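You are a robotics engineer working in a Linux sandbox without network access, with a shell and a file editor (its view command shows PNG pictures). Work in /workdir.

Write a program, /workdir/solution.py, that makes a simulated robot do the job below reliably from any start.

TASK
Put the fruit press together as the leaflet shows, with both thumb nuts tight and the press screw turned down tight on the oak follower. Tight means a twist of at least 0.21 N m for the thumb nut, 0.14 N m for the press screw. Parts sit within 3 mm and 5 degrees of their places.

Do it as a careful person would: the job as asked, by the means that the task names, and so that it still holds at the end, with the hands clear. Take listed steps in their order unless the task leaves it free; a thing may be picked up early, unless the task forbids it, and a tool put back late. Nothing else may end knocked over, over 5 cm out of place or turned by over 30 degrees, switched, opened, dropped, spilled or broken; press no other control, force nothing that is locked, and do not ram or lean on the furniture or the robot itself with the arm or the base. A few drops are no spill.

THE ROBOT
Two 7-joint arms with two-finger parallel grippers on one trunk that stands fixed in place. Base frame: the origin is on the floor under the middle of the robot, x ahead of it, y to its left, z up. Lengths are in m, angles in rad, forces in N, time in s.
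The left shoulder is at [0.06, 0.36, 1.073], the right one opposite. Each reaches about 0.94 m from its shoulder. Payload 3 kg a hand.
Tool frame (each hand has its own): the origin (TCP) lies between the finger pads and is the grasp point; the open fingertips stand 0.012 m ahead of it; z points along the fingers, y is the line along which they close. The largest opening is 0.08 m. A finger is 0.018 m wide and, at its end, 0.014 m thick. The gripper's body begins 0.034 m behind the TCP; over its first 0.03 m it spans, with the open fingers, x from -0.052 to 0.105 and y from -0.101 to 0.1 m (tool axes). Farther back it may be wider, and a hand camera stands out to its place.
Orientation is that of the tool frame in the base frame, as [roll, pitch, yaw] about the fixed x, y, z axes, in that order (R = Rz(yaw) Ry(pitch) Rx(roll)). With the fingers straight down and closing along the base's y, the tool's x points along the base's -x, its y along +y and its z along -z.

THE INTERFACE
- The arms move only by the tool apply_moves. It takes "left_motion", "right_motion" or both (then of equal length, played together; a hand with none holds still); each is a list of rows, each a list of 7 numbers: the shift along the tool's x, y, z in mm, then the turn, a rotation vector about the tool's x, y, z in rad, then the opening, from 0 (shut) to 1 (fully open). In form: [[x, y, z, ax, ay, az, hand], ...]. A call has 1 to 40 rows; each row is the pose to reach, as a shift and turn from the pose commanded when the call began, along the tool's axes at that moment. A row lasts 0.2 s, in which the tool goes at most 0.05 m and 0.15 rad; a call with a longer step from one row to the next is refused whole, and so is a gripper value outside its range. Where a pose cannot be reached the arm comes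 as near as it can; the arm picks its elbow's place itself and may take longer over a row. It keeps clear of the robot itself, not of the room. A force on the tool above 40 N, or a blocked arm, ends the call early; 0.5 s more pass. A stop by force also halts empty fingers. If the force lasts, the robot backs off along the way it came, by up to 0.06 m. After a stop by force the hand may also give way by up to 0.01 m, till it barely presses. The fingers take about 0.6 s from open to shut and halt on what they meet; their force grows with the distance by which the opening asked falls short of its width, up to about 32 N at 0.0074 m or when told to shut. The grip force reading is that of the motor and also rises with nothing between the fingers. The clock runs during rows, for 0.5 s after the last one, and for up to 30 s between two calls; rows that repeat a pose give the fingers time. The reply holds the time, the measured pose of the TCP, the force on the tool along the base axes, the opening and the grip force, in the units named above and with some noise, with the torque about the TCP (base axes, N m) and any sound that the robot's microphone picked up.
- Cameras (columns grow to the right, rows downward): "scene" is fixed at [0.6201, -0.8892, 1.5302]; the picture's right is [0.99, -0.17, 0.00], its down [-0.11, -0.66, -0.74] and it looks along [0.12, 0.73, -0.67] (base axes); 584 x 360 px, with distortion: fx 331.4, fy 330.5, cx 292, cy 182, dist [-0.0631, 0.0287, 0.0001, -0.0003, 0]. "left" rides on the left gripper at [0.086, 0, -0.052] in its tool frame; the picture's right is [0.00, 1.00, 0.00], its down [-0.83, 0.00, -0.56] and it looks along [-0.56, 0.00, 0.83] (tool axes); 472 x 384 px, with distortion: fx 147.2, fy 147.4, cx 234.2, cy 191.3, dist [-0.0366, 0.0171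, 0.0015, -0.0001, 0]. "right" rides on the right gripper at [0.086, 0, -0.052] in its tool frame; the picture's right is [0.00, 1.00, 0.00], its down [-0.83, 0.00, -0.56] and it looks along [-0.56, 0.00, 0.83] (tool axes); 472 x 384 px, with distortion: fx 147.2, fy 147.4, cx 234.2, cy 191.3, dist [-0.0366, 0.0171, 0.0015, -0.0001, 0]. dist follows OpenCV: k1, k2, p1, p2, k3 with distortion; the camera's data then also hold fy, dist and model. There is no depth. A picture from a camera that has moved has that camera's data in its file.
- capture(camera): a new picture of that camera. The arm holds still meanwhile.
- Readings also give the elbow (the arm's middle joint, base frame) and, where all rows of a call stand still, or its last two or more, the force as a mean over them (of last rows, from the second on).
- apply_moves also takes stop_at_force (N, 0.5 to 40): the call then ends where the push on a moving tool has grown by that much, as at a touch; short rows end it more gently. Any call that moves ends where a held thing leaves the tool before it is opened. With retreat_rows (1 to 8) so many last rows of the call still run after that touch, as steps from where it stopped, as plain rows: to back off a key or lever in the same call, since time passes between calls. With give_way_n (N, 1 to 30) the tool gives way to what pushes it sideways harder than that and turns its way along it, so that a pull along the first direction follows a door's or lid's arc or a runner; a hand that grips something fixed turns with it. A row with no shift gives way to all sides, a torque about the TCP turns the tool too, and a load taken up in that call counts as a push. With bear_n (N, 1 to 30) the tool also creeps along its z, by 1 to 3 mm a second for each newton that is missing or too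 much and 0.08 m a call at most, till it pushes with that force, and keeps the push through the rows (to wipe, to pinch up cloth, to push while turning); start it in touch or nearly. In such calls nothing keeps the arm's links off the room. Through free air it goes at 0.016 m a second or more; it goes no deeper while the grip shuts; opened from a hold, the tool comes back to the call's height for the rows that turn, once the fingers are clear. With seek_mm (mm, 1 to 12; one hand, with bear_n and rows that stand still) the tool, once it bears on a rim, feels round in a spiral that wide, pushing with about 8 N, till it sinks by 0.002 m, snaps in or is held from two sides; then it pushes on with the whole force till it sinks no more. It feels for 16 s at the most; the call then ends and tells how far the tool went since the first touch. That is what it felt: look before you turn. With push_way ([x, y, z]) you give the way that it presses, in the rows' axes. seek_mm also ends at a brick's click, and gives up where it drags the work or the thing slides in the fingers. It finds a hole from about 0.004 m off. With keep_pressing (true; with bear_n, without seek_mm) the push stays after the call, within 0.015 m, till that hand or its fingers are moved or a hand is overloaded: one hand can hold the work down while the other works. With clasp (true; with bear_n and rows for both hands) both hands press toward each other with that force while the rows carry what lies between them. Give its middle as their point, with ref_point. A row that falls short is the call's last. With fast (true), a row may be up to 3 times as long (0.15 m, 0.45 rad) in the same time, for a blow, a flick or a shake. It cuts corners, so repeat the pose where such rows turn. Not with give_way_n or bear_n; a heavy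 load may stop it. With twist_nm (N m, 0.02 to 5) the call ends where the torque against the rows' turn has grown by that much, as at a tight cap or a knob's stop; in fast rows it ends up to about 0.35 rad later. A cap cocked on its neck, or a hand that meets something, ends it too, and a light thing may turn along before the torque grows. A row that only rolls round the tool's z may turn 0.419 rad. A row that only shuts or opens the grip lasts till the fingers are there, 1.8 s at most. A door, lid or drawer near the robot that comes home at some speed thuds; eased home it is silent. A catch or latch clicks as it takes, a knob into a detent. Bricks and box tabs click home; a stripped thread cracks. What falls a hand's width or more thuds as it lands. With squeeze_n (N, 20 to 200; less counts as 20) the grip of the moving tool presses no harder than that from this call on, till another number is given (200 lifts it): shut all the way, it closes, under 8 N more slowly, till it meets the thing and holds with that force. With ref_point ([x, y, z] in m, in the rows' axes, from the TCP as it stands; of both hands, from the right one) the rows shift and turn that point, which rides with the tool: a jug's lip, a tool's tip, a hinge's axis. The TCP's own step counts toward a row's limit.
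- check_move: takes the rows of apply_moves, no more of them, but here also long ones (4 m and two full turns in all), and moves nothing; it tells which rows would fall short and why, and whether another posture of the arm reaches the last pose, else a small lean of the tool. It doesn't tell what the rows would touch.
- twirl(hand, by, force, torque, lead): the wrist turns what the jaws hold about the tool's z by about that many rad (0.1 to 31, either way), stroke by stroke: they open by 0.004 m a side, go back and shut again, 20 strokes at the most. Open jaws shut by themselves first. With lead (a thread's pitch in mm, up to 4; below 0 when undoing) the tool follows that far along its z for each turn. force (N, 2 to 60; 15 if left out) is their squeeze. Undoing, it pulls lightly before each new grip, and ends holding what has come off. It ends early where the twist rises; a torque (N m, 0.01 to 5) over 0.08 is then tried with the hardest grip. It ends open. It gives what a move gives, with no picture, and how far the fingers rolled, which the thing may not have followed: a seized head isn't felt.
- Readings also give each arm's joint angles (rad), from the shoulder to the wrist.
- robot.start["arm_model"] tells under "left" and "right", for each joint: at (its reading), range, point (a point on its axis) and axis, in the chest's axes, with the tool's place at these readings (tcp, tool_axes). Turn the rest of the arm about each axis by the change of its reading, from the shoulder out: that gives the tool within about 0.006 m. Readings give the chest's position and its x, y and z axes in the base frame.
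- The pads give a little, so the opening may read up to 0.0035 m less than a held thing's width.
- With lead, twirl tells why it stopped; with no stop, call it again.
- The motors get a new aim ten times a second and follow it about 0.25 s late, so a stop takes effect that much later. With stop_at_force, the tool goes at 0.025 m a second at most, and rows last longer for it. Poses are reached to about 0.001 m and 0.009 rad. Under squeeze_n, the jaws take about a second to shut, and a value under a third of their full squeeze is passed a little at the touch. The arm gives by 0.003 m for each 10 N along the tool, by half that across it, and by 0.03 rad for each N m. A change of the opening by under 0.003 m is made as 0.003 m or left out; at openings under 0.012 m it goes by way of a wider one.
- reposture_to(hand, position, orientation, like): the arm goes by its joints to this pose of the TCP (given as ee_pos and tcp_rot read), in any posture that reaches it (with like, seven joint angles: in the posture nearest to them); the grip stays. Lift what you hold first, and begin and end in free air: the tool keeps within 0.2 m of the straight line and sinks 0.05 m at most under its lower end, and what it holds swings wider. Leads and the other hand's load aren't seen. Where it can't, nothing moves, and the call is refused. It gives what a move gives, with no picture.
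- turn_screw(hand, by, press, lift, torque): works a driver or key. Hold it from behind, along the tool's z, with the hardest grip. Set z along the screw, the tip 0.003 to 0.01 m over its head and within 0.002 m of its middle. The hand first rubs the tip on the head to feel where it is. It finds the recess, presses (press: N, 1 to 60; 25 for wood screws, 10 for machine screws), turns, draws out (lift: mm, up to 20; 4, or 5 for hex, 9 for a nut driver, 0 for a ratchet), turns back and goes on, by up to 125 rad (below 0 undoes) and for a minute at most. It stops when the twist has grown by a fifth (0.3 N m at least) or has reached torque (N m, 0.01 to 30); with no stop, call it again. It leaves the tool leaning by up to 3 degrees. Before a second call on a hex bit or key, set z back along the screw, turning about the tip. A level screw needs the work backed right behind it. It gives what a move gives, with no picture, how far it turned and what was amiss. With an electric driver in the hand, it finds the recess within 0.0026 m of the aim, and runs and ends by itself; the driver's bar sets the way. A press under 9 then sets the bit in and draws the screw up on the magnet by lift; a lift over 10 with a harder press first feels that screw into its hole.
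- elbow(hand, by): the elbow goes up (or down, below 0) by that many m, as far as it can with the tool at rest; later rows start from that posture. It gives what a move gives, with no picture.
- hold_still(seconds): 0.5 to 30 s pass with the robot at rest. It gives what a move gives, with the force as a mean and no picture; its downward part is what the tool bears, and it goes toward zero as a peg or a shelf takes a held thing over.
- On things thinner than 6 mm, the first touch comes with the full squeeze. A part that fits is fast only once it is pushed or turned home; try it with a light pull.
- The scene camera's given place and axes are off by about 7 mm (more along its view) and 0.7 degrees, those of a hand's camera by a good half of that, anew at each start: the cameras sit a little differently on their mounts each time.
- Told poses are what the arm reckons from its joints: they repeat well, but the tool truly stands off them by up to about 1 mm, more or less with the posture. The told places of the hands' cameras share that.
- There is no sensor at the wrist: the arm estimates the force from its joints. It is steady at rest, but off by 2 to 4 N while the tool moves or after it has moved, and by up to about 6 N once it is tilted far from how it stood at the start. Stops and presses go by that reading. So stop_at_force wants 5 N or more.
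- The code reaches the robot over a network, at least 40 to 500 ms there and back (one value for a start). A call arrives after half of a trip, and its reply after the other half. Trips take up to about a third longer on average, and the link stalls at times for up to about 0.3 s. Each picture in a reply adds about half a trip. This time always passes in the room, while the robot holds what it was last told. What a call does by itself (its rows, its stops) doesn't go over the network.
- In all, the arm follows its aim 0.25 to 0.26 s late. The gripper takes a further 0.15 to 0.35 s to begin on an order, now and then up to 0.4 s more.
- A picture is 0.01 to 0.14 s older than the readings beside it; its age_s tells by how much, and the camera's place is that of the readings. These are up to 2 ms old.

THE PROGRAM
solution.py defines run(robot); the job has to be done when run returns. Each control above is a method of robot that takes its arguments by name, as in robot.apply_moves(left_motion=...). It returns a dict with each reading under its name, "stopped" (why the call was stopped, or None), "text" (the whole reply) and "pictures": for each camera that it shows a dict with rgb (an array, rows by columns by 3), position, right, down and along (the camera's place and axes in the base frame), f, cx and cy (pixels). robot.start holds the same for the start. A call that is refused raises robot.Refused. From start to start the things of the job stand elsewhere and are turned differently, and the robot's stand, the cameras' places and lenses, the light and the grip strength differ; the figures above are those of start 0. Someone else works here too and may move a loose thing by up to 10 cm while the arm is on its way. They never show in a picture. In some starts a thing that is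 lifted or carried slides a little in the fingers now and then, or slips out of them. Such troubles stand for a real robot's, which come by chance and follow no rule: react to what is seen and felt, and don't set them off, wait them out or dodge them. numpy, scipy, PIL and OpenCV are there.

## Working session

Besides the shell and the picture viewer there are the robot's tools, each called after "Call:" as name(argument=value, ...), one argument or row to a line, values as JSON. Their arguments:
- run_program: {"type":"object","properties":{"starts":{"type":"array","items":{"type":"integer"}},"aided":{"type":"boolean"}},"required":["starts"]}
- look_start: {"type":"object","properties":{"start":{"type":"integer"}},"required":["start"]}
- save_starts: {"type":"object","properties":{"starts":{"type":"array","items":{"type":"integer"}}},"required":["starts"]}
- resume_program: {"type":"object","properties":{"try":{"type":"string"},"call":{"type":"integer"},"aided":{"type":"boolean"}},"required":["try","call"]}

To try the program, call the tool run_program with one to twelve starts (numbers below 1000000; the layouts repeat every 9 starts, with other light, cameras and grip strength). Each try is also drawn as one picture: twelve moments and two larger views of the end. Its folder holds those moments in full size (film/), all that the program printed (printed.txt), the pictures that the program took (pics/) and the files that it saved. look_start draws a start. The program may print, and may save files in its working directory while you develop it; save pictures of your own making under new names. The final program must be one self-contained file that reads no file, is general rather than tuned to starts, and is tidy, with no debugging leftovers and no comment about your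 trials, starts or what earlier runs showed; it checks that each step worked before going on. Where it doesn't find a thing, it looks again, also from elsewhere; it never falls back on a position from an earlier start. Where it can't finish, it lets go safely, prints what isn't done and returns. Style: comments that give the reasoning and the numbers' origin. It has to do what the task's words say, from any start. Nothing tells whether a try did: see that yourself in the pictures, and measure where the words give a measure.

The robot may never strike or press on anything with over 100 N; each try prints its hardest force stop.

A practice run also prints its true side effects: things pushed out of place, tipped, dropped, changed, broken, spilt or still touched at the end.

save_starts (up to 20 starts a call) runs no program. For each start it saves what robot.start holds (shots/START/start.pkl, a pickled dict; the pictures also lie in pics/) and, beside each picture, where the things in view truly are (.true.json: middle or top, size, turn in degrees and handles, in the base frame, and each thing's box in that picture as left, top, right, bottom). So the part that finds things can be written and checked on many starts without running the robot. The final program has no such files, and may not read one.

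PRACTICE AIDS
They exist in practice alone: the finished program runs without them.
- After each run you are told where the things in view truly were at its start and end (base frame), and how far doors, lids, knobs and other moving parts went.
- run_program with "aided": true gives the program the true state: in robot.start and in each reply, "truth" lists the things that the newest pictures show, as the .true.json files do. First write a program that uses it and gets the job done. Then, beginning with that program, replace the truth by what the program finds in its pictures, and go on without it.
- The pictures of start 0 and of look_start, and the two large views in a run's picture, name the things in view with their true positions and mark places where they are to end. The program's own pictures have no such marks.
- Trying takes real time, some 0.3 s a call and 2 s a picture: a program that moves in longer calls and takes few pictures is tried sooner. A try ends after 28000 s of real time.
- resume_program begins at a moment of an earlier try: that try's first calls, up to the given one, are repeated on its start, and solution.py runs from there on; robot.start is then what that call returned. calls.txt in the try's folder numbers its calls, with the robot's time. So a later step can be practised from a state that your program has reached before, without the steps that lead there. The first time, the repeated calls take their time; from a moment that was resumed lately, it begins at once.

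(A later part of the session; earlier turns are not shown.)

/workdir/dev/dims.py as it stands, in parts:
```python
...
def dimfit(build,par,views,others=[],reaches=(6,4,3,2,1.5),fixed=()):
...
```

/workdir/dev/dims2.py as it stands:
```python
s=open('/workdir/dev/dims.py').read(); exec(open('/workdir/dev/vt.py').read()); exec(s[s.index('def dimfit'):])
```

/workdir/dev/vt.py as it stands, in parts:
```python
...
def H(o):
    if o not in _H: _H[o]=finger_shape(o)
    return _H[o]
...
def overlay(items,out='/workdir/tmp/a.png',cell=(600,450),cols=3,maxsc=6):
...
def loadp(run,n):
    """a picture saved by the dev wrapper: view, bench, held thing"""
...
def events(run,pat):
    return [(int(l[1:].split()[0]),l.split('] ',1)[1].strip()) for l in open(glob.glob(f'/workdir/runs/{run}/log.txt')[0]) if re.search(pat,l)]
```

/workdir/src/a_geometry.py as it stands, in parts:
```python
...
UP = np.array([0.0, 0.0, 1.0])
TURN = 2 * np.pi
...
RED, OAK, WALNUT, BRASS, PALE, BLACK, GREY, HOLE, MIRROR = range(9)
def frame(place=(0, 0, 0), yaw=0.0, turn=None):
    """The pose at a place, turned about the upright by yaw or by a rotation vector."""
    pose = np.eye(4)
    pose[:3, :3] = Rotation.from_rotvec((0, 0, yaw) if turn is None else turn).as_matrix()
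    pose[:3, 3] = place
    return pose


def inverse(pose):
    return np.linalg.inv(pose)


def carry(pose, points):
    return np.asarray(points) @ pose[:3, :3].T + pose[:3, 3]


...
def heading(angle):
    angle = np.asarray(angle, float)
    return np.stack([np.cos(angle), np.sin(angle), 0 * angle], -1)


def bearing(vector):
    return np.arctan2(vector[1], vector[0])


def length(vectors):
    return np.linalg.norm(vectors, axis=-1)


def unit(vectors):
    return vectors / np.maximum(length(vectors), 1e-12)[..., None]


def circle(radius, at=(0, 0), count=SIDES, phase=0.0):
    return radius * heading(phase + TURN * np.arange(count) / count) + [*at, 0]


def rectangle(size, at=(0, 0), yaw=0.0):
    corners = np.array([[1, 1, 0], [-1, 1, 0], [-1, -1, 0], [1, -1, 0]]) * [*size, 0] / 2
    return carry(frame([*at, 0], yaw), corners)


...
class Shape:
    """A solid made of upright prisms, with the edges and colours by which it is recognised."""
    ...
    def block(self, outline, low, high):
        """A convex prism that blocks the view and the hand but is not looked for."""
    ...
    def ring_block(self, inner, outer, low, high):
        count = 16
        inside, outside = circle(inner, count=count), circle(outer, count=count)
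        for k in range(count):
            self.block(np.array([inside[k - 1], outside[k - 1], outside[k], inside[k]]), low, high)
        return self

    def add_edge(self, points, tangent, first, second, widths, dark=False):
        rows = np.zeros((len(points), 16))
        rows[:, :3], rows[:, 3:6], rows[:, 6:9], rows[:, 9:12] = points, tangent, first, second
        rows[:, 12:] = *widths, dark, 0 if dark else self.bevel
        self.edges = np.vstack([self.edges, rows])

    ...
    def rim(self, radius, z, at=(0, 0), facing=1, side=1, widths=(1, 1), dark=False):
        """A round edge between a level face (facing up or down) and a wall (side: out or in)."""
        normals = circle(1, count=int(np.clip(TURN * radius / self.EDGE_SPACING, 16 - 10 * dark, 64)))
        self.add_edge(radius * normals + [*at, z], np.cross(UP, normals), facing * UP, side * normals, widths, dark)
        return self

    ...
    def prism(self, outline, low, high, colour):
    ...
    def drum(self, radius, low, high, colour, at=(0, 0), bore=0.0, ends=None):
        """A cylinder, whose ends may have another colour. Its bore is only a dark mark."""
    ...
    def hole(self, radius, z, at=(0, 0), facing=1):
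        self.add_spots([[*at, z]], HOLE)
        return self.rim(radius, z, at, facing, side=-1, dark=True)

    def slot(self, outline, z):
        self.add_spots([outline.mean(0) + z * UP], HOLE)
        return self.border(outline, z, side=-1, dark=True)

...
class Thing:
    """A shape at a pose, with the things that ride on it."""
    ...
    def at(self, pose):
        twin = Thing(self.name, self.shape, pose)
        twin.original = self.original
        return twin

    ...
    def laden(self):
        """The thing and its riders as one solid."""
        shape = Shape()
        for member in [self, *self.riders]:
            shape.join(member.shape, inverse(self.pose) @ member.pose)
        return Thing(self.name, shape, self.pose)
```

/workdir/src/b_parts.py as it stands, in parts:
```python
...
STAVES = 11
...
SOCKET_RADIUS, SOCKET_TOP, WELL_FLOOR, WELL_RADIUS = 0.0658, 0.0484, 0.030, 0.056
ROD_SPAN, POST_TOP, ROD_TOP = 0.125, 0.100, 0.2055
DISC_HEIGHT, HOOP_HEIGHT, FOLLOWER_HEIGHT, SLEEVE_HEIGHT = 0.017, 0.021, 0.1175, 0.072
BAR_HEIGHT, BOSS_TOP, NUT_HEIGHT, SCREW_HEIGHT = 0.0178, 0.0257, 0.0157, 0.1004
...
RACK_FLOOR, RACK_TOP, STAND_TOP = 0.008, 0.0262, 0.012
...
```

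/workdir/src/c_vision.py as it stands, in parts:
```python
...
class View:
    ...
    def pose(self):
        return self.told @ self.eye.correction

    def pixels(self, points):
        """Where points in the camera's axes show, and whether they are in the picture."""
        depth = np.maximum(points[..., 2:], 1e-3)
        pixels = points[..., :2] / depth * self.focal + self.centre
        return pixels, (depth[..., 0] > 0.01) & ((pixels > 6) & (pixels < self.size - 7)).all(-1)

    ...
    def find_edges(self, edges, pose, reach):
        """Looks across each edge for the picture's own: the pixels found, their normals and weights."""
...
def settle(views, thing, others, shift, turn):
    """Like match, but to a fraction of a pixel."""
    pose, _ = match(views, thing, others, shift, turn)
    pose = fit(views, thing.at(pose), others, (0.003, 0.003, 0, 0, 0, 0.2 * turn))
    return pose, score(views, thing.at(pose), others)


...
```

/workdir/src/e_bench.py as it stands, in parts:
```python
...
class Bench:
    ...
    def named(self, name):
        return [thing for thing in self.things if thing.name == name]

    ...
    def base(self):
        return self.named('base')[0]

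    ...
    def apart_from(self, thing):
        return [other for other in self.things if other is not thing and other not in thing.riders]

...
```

View /workdir/tmp/a.png

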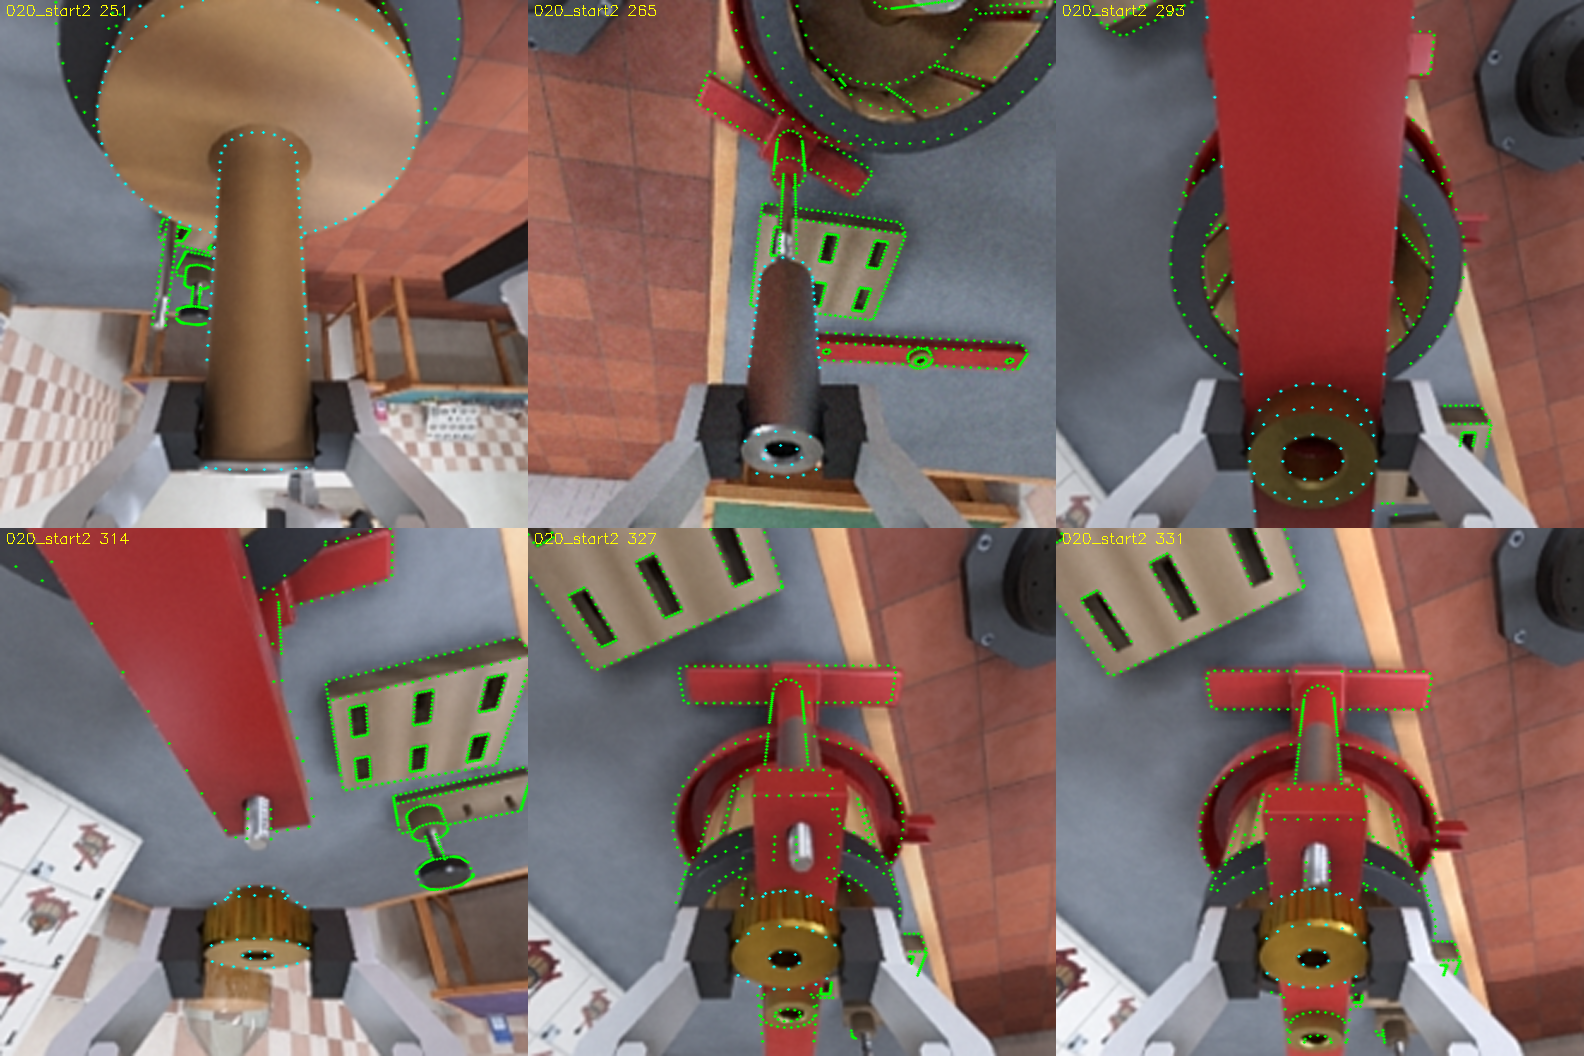

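```bash
cd /workdir; cat > tmp/x.py <<'E'
exec(open('/workdir/dev/vt.py').read())
items=[]
for run,n in [('020_start2',15),('020_start0',26),('020_start5',15),('020_start6',26)]:
    v,b,h=loadp(run,n); H=v.hand; v.hand=Thing('x',Shape(),H.pose)
    s=Shape().prism(rectangle((0.018,0.008),(0,0.044)),-0.006,0.012,BLACK)
    items.append((v,[Thing('p',s,H.pose)],[]))
overlay(items,cell=(700,600),cols=2,maxsc=11)
E
python3 tmp/x.py
```

```text
(no output)
```

View /workdir/tmp/a.png

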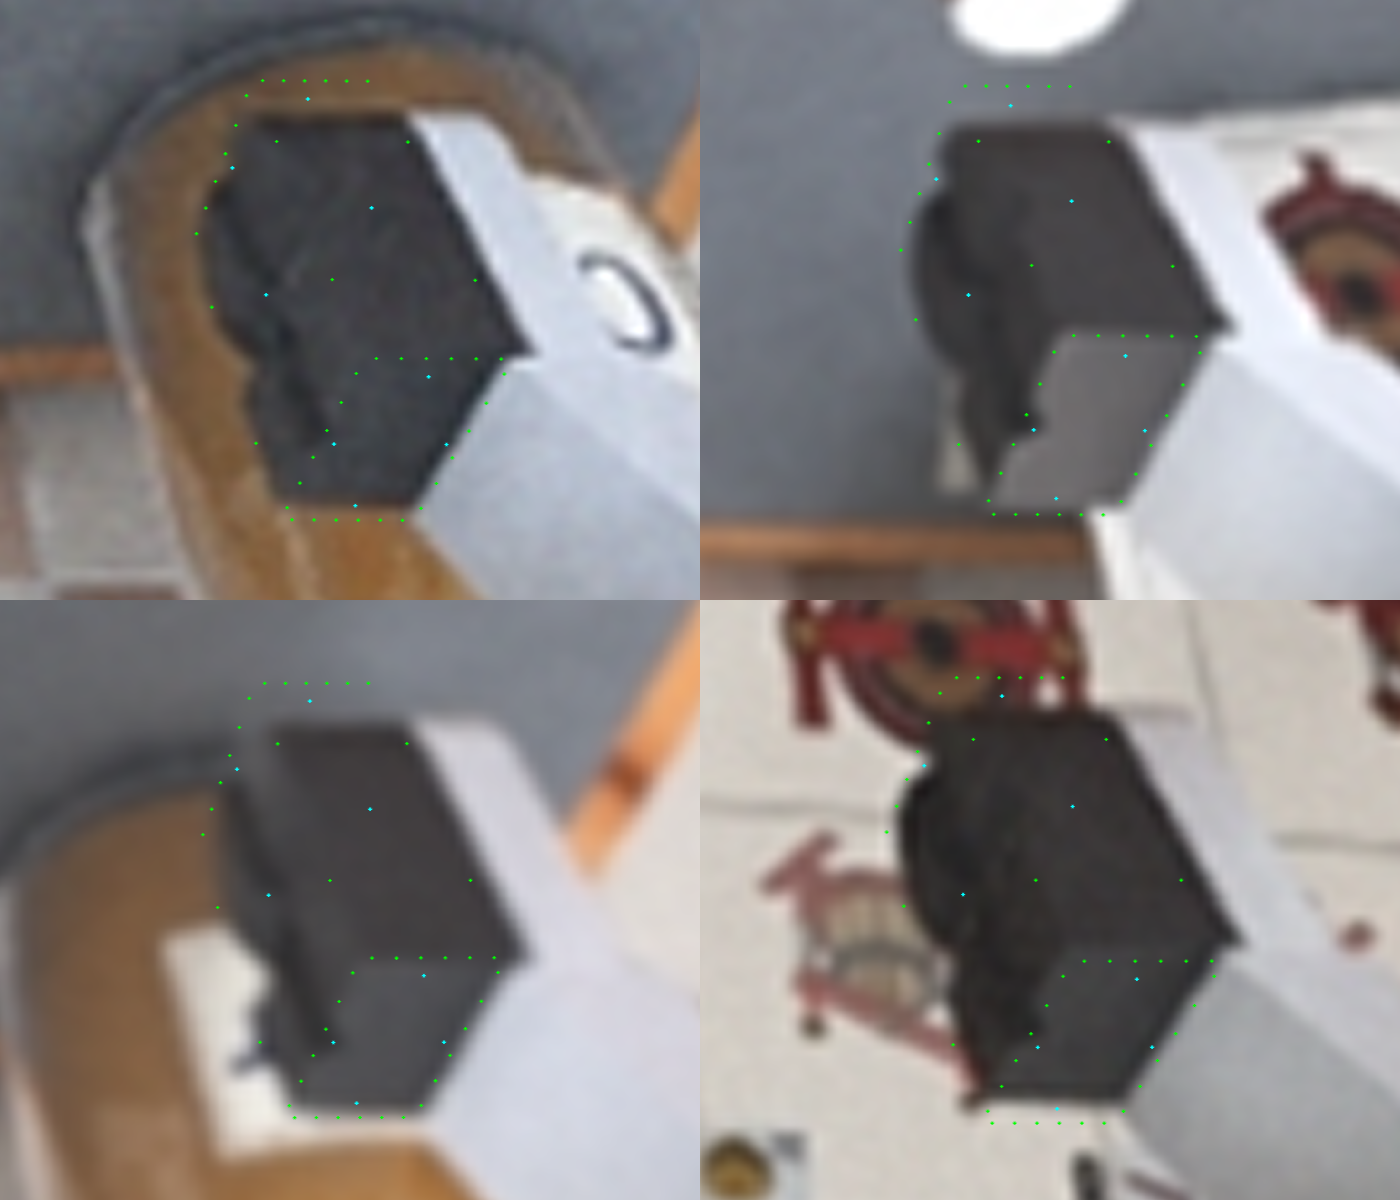

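```bash
cd /workdir; cat > tmp/x.py <<'E'
exec(open('/workdir/dev/vt.py').read())
def pads(o):
    s=Shape()
    for side in 1,-1:
        m=np.array([1,side,1]); y=o/2
        for a,b,d in [((0.009,y+0.0088,-0.005),(0.009,y+0.0088,0.008),(0,-1,0)),((0.007,y+0.0078,-0.006),(-0.007,y+0.0078,-0.006),(0,-1,0)),((0.009,y+0.001,0.0095),(0.009,y+0.007,0.0095),(0,0,-1)),((-0.009,y+0.001,-0.006),(-0.009,y+0.007,-0.006),(0,0,1))]:
            a,b,d=m*a,m*b,m*d
            s.add_edge(np.linspace(a,b,5),unit(b-a),UP,d,(1,1),True)
    return np.c_[s.edges[:,:6],s.edges[:,9:12]]
for n in 0,1,2,3,5,6,7,8:
    run=f'020_start{n}'; looks=events(run,r'\] look'); k=[a for a,x in events(run,'===== put in drain')][0]
    for side in 'lr':
        ns=[a for a,x in looks if x[5]==side]; eye=loadp(run,[a for a in ns if a>k][0])[0].eye; R=[]
        for a in [a for a in ns if a<k][-5:]:
            v=loadp(run,a)[0]; v.eye=eye; e=pads(0.08); m,nn,w=v.find_edges(e,v.hand.pose,3); u=v.pixels(carry(inverse(v.pose)@v.hand.pose,e[:,:3]))[0]
            u2=v.pixels(carry(inverse(v.pose)@v.hand.pose,e[:,:3]+1e-3*e[:,6:]))[0]
            R.append((((m-u)*nn).sum(1)/((u2-u)*nn).sum(1)).reshape(8,5))
        print(n,side,np.median(np.hstack(R),1).round(2),(eye.correction[:3,3]*1e3).round(1),(Rotation.from_matrix(eye.correction[:3,:3]).as_rotvec()*1e3).round())
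E
python3 tmp/x.py
```

```text
0 l [-0.02 -0.6   0.74 -0.15 -0.47 -0.99  0.99 -0.14] [ -2.1  -2.8 -10.4] [ 1. 10.  2.]
0 r [-0.65 -1.19  0.97 -0.13 -0.32 -0.66  0.8   0.  ] [ 0.4  3.8 -5. ] [-8. -2. -6.]
1 l [-0.75 -1.35  0.59  0.17 -0.3  -0.85  0.61  0.22] [-0.7 -1.   2.7] [ 3. 11. -7.]
1 r [-0.58 -1.2   1.39 -0.23  0.   -0.46  1.11 -0.18] [-0.6  2.2 -8. ] [ 8. -3. -0.]
2 l [-0.75 -0.48  0.02  0.4  -0.57 -0.25 -0.11  0.55] [ 1.7 -2.6  2.8] [-9.  2. -5.]
2 r [-0.46 -1.24  0.87 -0.22 -0.32 -0.9   0.86 -0.09] [ 2.  -1.1 -2. ] [ 0.  2. -0.]
3 l [-0.82 -0.75  0.17  0.32 -0.61 -0.24 -0.09  0.68] [ 1.1  0.9 -1.9] [-2.  5.  1.]
3 r [-1.01 -1.31  0.61 -0.04 -0.16 -0.55  0.55  0.08] [ 1.7 -0.8  1.5] [-5. -2. -1.]
5 l [-0.36 -0.52  0.35  0.33 -0.45 -0.45  0.2   0.39] [ 2.3 -4.7 -0.5] [-6.  5. -1.]
5 r [-0.34 -0.51  0.47  0.22 -0.57 -0.42  0.23  0.46] [ 2.8  1.5 -1. ] [-5.  9. -1.]
6 l [-0.23  0.13  0.02  0.62 -0.62 -0.23  0.15  0.6 ] [-4.7 -2.8 -2. ] [-6.  2.  2.]
6 r [-0.64 -0.82  0.34  0.33 -0.49 -0.54  0.24  0.38] [ 0.8 -0.9  6. ] [-2.  2.  1.]
7 l [-0.45 -0.54  0.22  0.48 -0.57 -0.59  0.43  0.24] [ -2.1  -3.7 -10.8] [-12.   4.  -4.]
7 r [-0.55 -0.76  0.41  0.49 -0.66 -0.32  0.33  0.54] [-1.5  0.8 -2.6] [-1.  3. -0.]
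8 l [-0.78 -0.68  0.59  0.26 -0.19 -0.07  0.67  0.08] [ -0.6   0.1 -10. ] [-1.  2. -3.]
8 r [-1.03 -1.63  0.46 -0.08 -0.18 -0.86  0.29 -0.1 ] [ 3.4 -5.1  5.1] [-8.  2.  4.]
```

```bash
cd /workdir; cat > tmp/x.py <<'E'
exec(open('/workdir/dev/vt.py').read())
def rod(top,lo,r=0.004):
    s=Shape(0.001).block(circle(r),lo,top).rim(r,top,widths=(0,0)); s.barrels.append((0,0,lo,top,r)); return s
items=[]
for run,ns,true in [('020_start2',[327,331,335,351],(0.641,-0.1131)),('020_start2',[314],(0.7166,0.1254)),('020_start7',[363,367,371,445],(0.6647,-0.1425)),('020_start7',[350],(0.6836,0.107)),('020_start2',[265],(0.641,-0.1131)),('020_start2',[278],(0.7166,0.1254))]:
  for n in ns:
    v,b,h=loadp(run,n); base=b.base; y=min((ROD_SPAN,-ROD_SPAN),key=lambda y:length(carry(base.pose,(0,y,0))[:2]-true))
    e=lambda P,y=y:((carry(P,(0,y,0))[:2]-true)*1e3).round(1)
    P1,m1=settle([v],base,b.things+[h],0.004,0.03)
    P2,m2=settle([v],base.laden(),b.apart_from(base)+[h],0.004,0.03)
    r=Thing('rod',rod(ROD_TOP,0.19 if b.named('crossbar')[0] in base.riders else 0.15),base.pose@frame((0,y,0)))
    oth=[t for t in b.things if t is not base]+[h]
    P3,m3=settle([v],r,oth,0.004,0)
    print(run,n,'prior',e(base.pose),'base',e(P1),round(m1,2),'laden',e(P2),round(m2,2),'rod',e(P3,0),round(m3,2),'held',((h.place-v.hand.place)*1e3).round(1))
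    if n in (327,314,363,350,265,278): items.append((v,[r.at(P3)],oth))
overlay(items,cell=(450,450),maxsc=10)
E
python3 tmp/x.py; grep -E "^\[(381|382) " runs/020_start2/log.txt | cut -c1-120
```

```text
020_start2 327 prior [ 7.2 -1.1] base [2.3 2.4] 0.59 laden [2.4 1.4] 0.43 rod [1.9 0.4] 0.43 held [ -0.   0. -15.]
020_start2 331 prior [2.3 2.4] base [2.8 2.2] 0.64 laden [2.3 0.5] 0.46 rod [2.5 0.6] 0.28 held [ -0.1  -0.3 -15.1]
020_start2 335 prior [2.8 2.2] base [2.4 2.8] 0.62 laden [2.7 2.4] 0.44 rod [2.7 2.3] 0.28 held [ -0.3  -0.4 -15.1]
020_start2 351 prior [2.6 2.3] base [2.8 2.5] 0.64 laden [2.3 0.5] 0.47 rod [2.2 0.4] 0.3 held [ -0.1  -0.3 -15.1]
020_start2 314 prior [-0.6  0.9] base [0.  0.8] 0.52 laden [0.2 1.1] 0.44 rod [-0.2  0.5] 0.35 held [  1.    1.5 -17.1]
020_start7 363 prior [-4.9 -0.7] base [1.5 2. ] 0.51 laden [-0.4 -0.1] 0.4 rod [ 0.5 -0.7] 0.42 held [ -0.1  -0.  -15. ]
020_start7 367 prior [1.5 2. ] base [0.1 2.5] 0.49 laden [-0.4  0.6] 0.39 rod [ 0.7 -0.3] 0.27 held [  0.2   0.  -15. ]
020_start7 371 prior [0.1 2.5] base [1.  2.2] 0.52 laden [0.2 0.6] 0.39 rod [ 0.3 -1.2] 0.28 held [  0.   0. -15.]
020_start7 445 prior [0.1 2.6] base [-0.   2.4] 0.52 laden [-0.2 -0. ] 0.38 rod [ 0.5 -0.5] 0.39 held [  0.2   0.8 -16.2]
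020_start7 350 prior [0.2 0.3] base [-0.4 -1.3] 0.43 laden [-0.  -0.4] 0.32 rod [-0.  -0.9] 0.36 held [  0.4   0.3 -15.6]
020_start2 265 prior [3.2 3.6] base [1.8 0.3] 0.35 laden [ 1.6 -0.2] 0.33 rod [0.  7.3] 0.25 held [  0.1  -0.1 -68. ]
020_start2 278 prior [ 2.2 -0. ] base [ 0.3 -1.1] 0.6 laden [-0.   0.2] 0.4 rod [-0.5  1.1] 0.45 held [  0.1  -0.  -68. ]
[381 692]    apply r 12 F [0.6431, -0.1123, 0.9533] [2.3, -1.6, 0.8] 0.0286 44.0 stopped in row 10 (right hand): the for
[381 692] felt thumb nut True [-1.5 -1.3  8.1] [1. 2. 6.]
[382 710]    twirl r 0  [0.6431, -0.1128, 0.9529] [0.7, -0.4, 0.1] 0.0447 0.1  {'fingers rolled': 3.142, 'strokes': 3}
[382 710] adopt [ 1.2 -0.9 -0.4 -4.1 -0.  -3.7]
```

View /workdir/tmp/a.png

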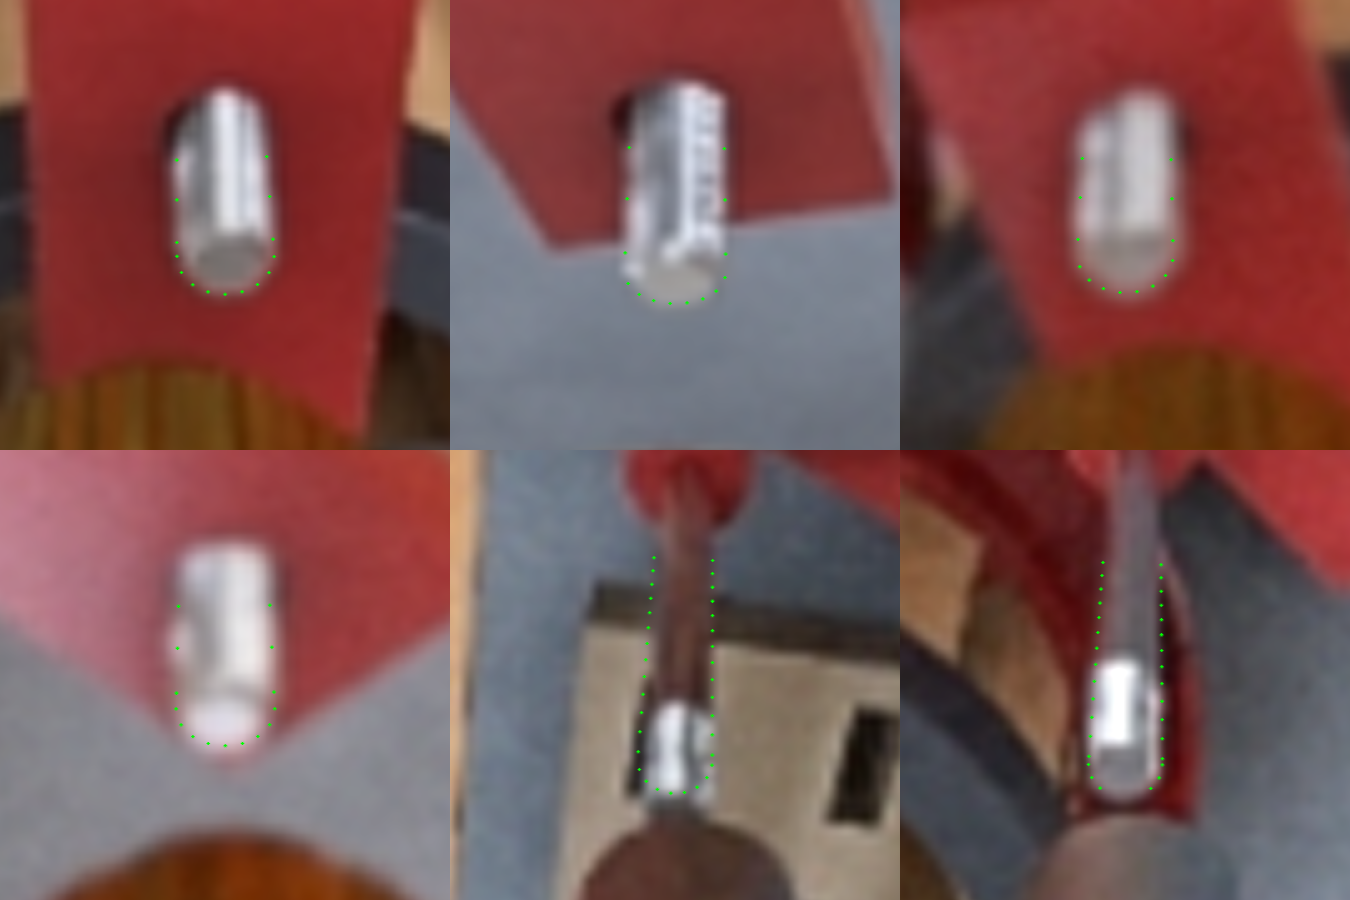

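```bash
cd /workdir; cat > tmp/x.py <<'E'
exec(open('/workdir/dev/dims2.py').read())
def bs(p):
    shape = Shape(p['bv']).ring_block(WELL_RADIUS, 0.079, 0.02, SOCKET_TOP).ring_block(0.099, 0.1026, 0.02, 0.0493)
    shape.bevel=0
    shape.block(circle(0.1), 0.02, WELL_FLOOR).rim(p['R'], p['Rz'])
    for angle in TURN * np.arange(STAVES) / STAVES:
        shape.slot(rectangle((p['st'],p['sw']), p['sr'] * heading(angle)[:2], angle), SOCKET_TOP)
    for y in -1, 1:
        shape.bevel=p['bv']
        shape.prism(rectangle((p['fl'], p['fw']), (0, p['fy'] * y)), 0, p['fh'], RED)
        shape.bevel=0
        shape.block(rectangle((0.03, 0.0456), (0, 0.974 * y*ROD_SPAN)), 0, 0.027)
        shape.block(circle(p['pr'],(0,y*ROD_SPAN)),0.027,POST_TOP).barrels.append((0, y*ROD_SPAN, 0.027, POST_TOP, p['pr']))
        shape.block(circle(p['rr'], (0, y*ROD_SPAN)), POST_TOP, ROD_TOP).barrels.append((0, y*ROD_SPAN, POST_TOP, ROD_TOP, p['rr']))
    return shape
items=[]
for run in sys.argv[1:]:
    ns=[a for a,x in events(run,r'inhand (stave|drain)')][:14:2]
    L=[loadp(run,n) for n in ns]; L=[l for l in L if l[0].side=='left']; base=L[0][1].base
    vs=[]
    for v,b,h in L:
        oth=[t for t in b.things if t is not b.base]+[h]
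        v.visible=(lambda t,o,f=v.visible,oth=oth: f(t,oth)); vs.append(v)
    build=lambda p:[Thing('b',bs(p),base.pose@frame((p['x'],p['y'],p['z']),p['a']))]
    p=dimfit(build,dict(bv=0.0005,R=0.1026,Rz=0.0493,st=0.012,sw=0.032,sr=SOCKET_RADIUS,fl=0.168,fw=0.026,fy=0.126,fh=0.012,pr=0.011,rr=0.004,x=0,y=0,z=0,a=0),vs,reaches=(2,1.5,1.5))
    items.append((vs[1],build(p),[]))
overlay(items[:2],cell=(800,800),cols=2)
E
python3 tmp/x.py 020_start{0,1,2,3,6,7}
```

```text
bv=0.0008(1.0) R=0.1026(0.1) Rz=0.0510(0.2) st=0.0122(0.1) sw=0.0322(0.1) sr=0.0659(0.1) fl=0.1676(0.4) fw=0.0264(0.5) fy=0.1259(0.1) fh=0.0130(0.5) pr=0.0113(0.1) rr=0.0038(0.1) x=-0.0000(0.0) y=-0.0008(0.0) z=-0.0005(0.1) a=0.0055(0.4) mad 0.25 2933
bv=-0.0011(0.9) R=0.1027(0.1) Rz=0.0508(0.2) st=0.0115(0.1) sw=0.0317(0.1) sr=0.0660(0.1) fl=0.1682(0.4) fw=0.0257(0.4) fy=0.1260(0.1) fh=0.0119(0.5) pr=0.0111(0.1) rr=0.0038(0.1) x=0.0001(0.0) y=-0.0001(0.1) z=-0.0000(0.1) a=-0.0014(0.4) mad 0.27 2707
bv=0.0042(1.0) R=0.1030(0.1) Rz=0.0507(0.2) st=0.0123(0.1) sw=0.0323(0.1) sr=0.0661(0.0) fl=0.1684(0.4) fw=0.0275(0.4) fy=0.1255(0.1) fh=0.0147(0.5) pr=0.0113(0.1) rr=0.0039(0.1) x=0.0003(0.0) y=-0.0001(0.0) z=-0.0005(0.1) a=0.0002(0.4) mad 0.22 2132
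bv=0.0011(1.0) R=0.1027(0.1) Rz=0.0510(0.2) st=0.0122(0.1) sw=0.0322(0.1) sr=0.0661(0.1) fl=0.1690(0.4) fw=0.0271(0.5) fy=0.1258(0.2) fh=0.0128(0.6) pr=0.0113(0.1) rr=0.0038(0.1) x=0.0005(0.0) y=-0.0001(0.0) z=-0.0001(0.1) a=0.0009(0.4) mad 0.22 2977
bv=0.0028(1.0) R=0.1031(0.1) Rz=0.0509(0.2) st=0.0121(0.1) sw=0.0321(0.1) sr=0.0662(0.0) fl=0.1689(0.4) fw=0.0274(0.5) fy=0.1259(0.2) fh=0.0138(0.6) pr=0.0111(0.1) rr=0.0037(0.1) x=-0.0001(0.0) y=-0.0005(0.0) z=-0.0006(0.1) a=0.0044(0.5) mad 0.22 2768
bv=0.0025(0.9) R=0.1028(0.1) Rz=0.0506(0.2) st=0.0117(0.1) sw=0.0318(0.1) sr=0.0661(0.1) fl=0.1689(0.4) fw=0.0274(0.5) fy=0.1257(0.1) fh=0.0134(0.5) pr=0.0112(0.1) rr=0.0038(0.1) x=0.0004(0.0) y=0.0004(0.0) z=-0.0003(0.1) a=0.0028(0.5) mad 0.28 2454
```

View /workdir/tmp/a.png

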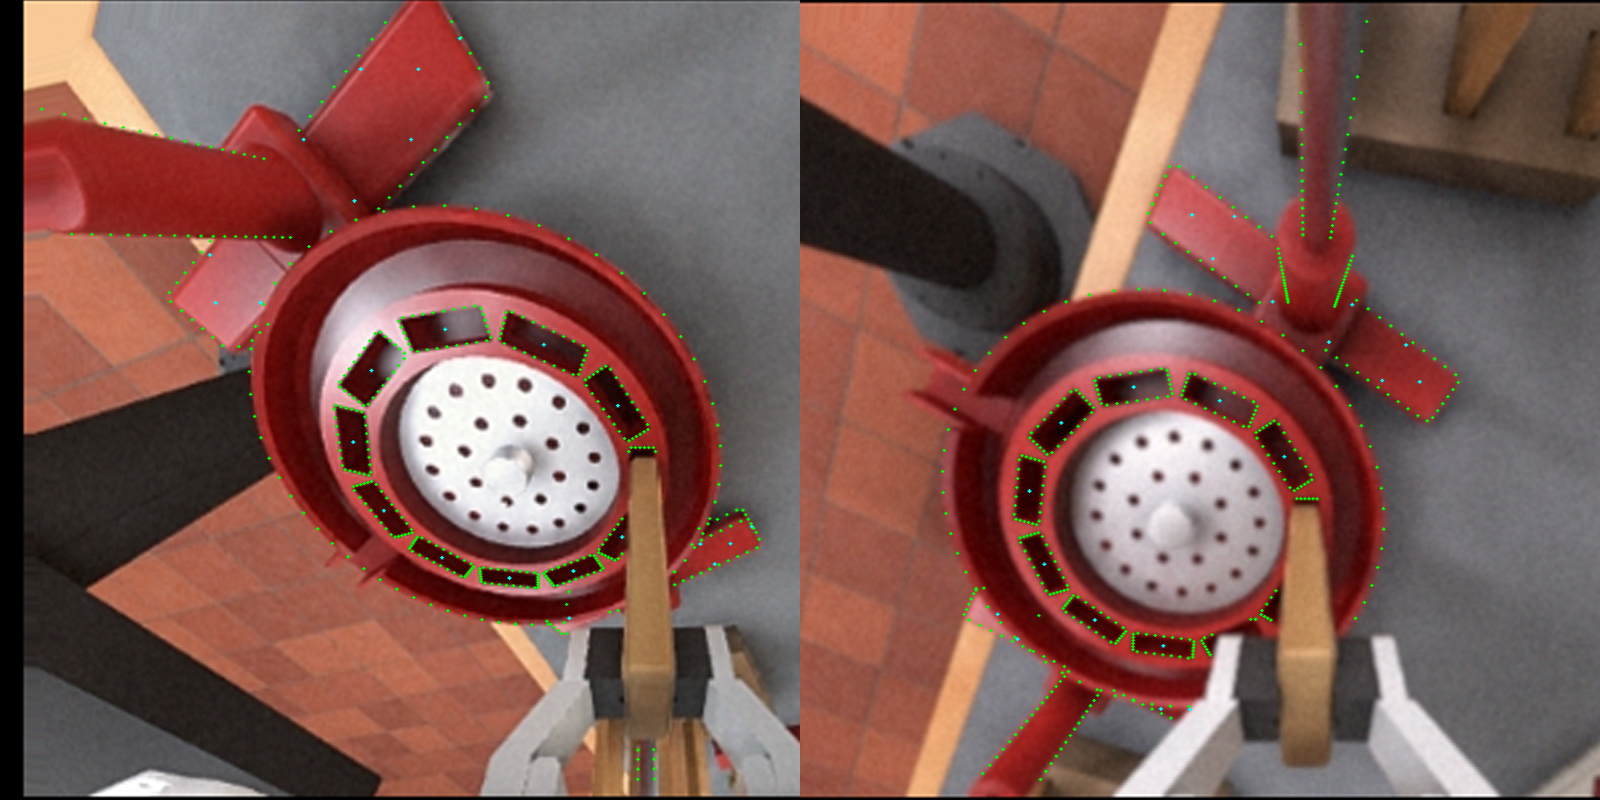

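```bash
cd /workdir; cat > tmp/x.py <<'E'
exec(open('/workdir/dev/dims2.py').read())
def bar(p):
    s=Shape(p['bv']).prism(rectangle((p['L'],p['w'])),0,p['h'],RED); s.bevel=0
    s.drum(p['br'],p['h'],p['bh'],BRASS,bore=p['bo'])
    for x in -ROD_SPAN,ROD_SPAN: s.hole(p['hr'],p['h'],(x,0))
    return s
def hoop(p):
    s=Shape().ring_block(0.0745,0.077,0,HOOP_HEIGHT).ring_block(0.0607,0.077,0.018,HOOP_HEIGHT)
    s.rim(p['r0'],0,facing=-1).rim(p['r1'],p['h'],widths=(0.016,HOOP_HEIGHT)).rim(p['ri'],p['h'],side=-1); return s
M={'crossbar':(bar,dict(bv=0.001,L=0.2855,w=0.034,h=BAR_HEIGHT,br=0.015,bh=BOSS_TOP,bo=0.0072,hr=0.0045)),
'hoop':(hoop,dict(r0=0.0772,r1=0.0772,ri=0.0607,h=0.021)),
'follower':(lambda p:Shape().drum(p['R'],0,p['h'],OAK).drum(p['r2'],p['h'],p['h']+0.0001,OAK).drum(p['r'],p['h'],p['H'],OAK),dict(R=0.0575,h=0.015,r=0.0147,r2=0.019,H=0.1175)),
'sleeve':(lambda p:Shape().drum(p['r'],0,p['h'],MIRROR,bore=p['bo']),dict(r=0.0108,h=0.072,bo=0.0048)),
'thumb nut':(lambda p:Shape().drum(p['r'],0,p['h'],BRASS).drum(p['R'],p['h'],p['H'],BRASS,bore=p['bo']),dict(r=0.009,h=0.005,R=0.0145,H=0.0157,bo=0.004)),
'drain disc':(lambda p:Shape().drum(p['R'],0,p['h'],MIRROR).drum(p['r'],p['h'],p['H'],MIRROR),dict(R=0.0544,h=0.003,r=0.0105,H=0.017))}
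items=[]
for name,(f,par) in M.items():
  print(name)
  for run in '020_start2','020_start7','020_start1':
    ev=events(run,r'\] (look|take|lower) ')
    idx=[i for i,(a,x) in enumerate(ev) if x.startswith('lower '+name)]
    if not idx: continue
    i=idx[0]; ns=[ev[i-2][0],ev[i-1][0],ev[i+1][0]]; L=[loadp(run,n) for n in ns]; P=L[1][2].pose.copy(); P=frame((*P[:2,3],L[1][1].height+(STAND_TOP if name=='sleeve' else 0)),bearing(P[:3,0]))
    vs=[l[0] for l in L]; T=vs[1].hand.pose@inverse(vs[2].hand.pose); vs[2].told=T@vs[2].told; vs[2].hand.pose=T@vs[2].hand.pose
    build=lambda p:[Thing('b',f(p),P@frame((p['x'],p['y'],0),p['a']))]
    p=dimfit(build,dict(par,x=0,y=0,a=0),vs,reaches=(3,2,1.5,1.5))
    if run[-1]=='7': items+=[(vs[k],build(p),[]) for k in (0,2)]
overlay(items,cell=(400,400),cols=4)
E
python3 tmp/x.py
```

```text
crossbar
bv=-0.0006(1.2) L=0.2854(1.1) w=0.0341(0.5) h=0.0171(0.4) br=0.0150(0.1) bh=0.0266(0.2) bo=0.0072(0.2) hr=0.0048(0.2) x=-0.0002(0.2) y=0.0001(0.1) a=0.0007(1.3) mad 0.22 222
bv=0.0009(1.1) L=0.2901(1.7) w=0.0346(0.5) h=0.0179(0.5) br=0.0154(0.2) bh=0.0264(0.3) bo=0.0077(0.2) hr=0.0038(1.3) x=-0.0009(0.5) y=-0.0003(0.1) a=-0.0002(1.4) mad 0.32 241
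bv=-0.0013(1.2) L=0.2863(1.7) w=0.0332(0.6) h=0.0183(0.4) br=0.0151(0.2) bh=0.0268(0.3) bo=0.0071(0.2) hr=0.0053(0.6) x=-0.0008(0.5) y=0.0002(0.1) a=-0.0012(1.3) mad 0.37 246
hoop
r0=0.0795(0.6) r1=0.0784(0.4) ri=0.0609(0.4) h=0.0195(0.4) x=0.0021(0.6) y=-0.0007(0.3) a=-0.0346(99.9) mad 0.28 187
r0=0.0796(0.5) r1=0.0783(0.3) ri=0.0615(0.3) h=0.0202(0.2) x=0.0022(0.5) y=-0.0002(0.3) a=-0.0406(99.9) mad 0.32 337
r0=0.0793(0.4) r1=0.0774(0.3) ri=0.0614(0.2) h=0.0207(0.2) x=0.0011(0.4) y=0.0009(0.2) a=-0.0496(99.9) mad 0.34 282
follower
R=0.0585(0.2) h=0.0140(0.3) r=0.0148(0.1) r2=0.0199(0.2) H=0.1180(0.1) x=0.0016(0.3) y=0.0009(0.1) a=0.0245(99.9) mad 0.33 495
R=0.0580(0.3) h=0.0151(0.8) r=0.0149(0.1) r2=0.0199(0.2) H=0.1178(0.3) x=-0.0003(0.2) y=-0.0005(0.4) a=0.0158(100.0) mad 0.38 481
R=0.0581(0.2) h=0.0152(0.4) r=0.0148(0.1) r2=0.0198(0.2) H=0.1181(0.1) x=0.0006(0.4) y=0.0006(0.1) a=-0.0021(99.9) mad 0.3 504
sleeve
r=0.0110(0.1) h=0.0708(0.3) bo=0.0042(0.2) x=0.0017(0.3) y=-0.0011(0.2) a=-0.0027(100.0) mad 0.29 157
r=0.0109(0.2) h=0.0712(0.3) bo=0.0043(0.4) x=0.0013(0.6) y=-0.0004(0.2) a=0.0002(100.0) mad 0.38 164
r=0.0110(0.2) h=0.0707(0.4) bo=0.0041(0.3) x=0.0007(0.6) y=0.0000(0.2) a=-0.0017(100.0) mad 0.41 159
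thumb nut
r=0.0087(0.4) h=0.0063(0.3) R=0.0149(0.2) H=0.0161(0.2) bo=0.0040(0.3) x=-0.0005(0.5) y=0.0000(0.3) a=-0.0001(100.0) mad 0.34 126
r=0.0096(0.6) h=0.0051(0.6) R=0.0145(0.2) H=0.0157(0.4) bo=0.0037(0.3) x=-0.0002(0.3) y=-0.0005(0.6) a=-0.0023(100.0) mad 0.3 120
drain disc
R=0.0556(0.3) h=0.0019(0.3) r=0.0109(0.2) H=0.0156(0.3) x=0.0016(0.4) y=-0.0014(0.2) a=0.0104(99.9) mad 0.47 237
R=0.0544(0.5) h=0.0042(1.0) r=0.0104(0.2) H=0.0181(0.8) x=0.0003(0.5) y=-0.0001(0.1) a=-0.0021(100.0) mad 0.24 202
R=0.0559(0.3) h=0.0019(0.4) r=0.0104(0.2) H=0.0156(0.4) x=0.0012(0.4) y=0.0001(0.1) a=0.0035(99.9) mad 0.4 232
```

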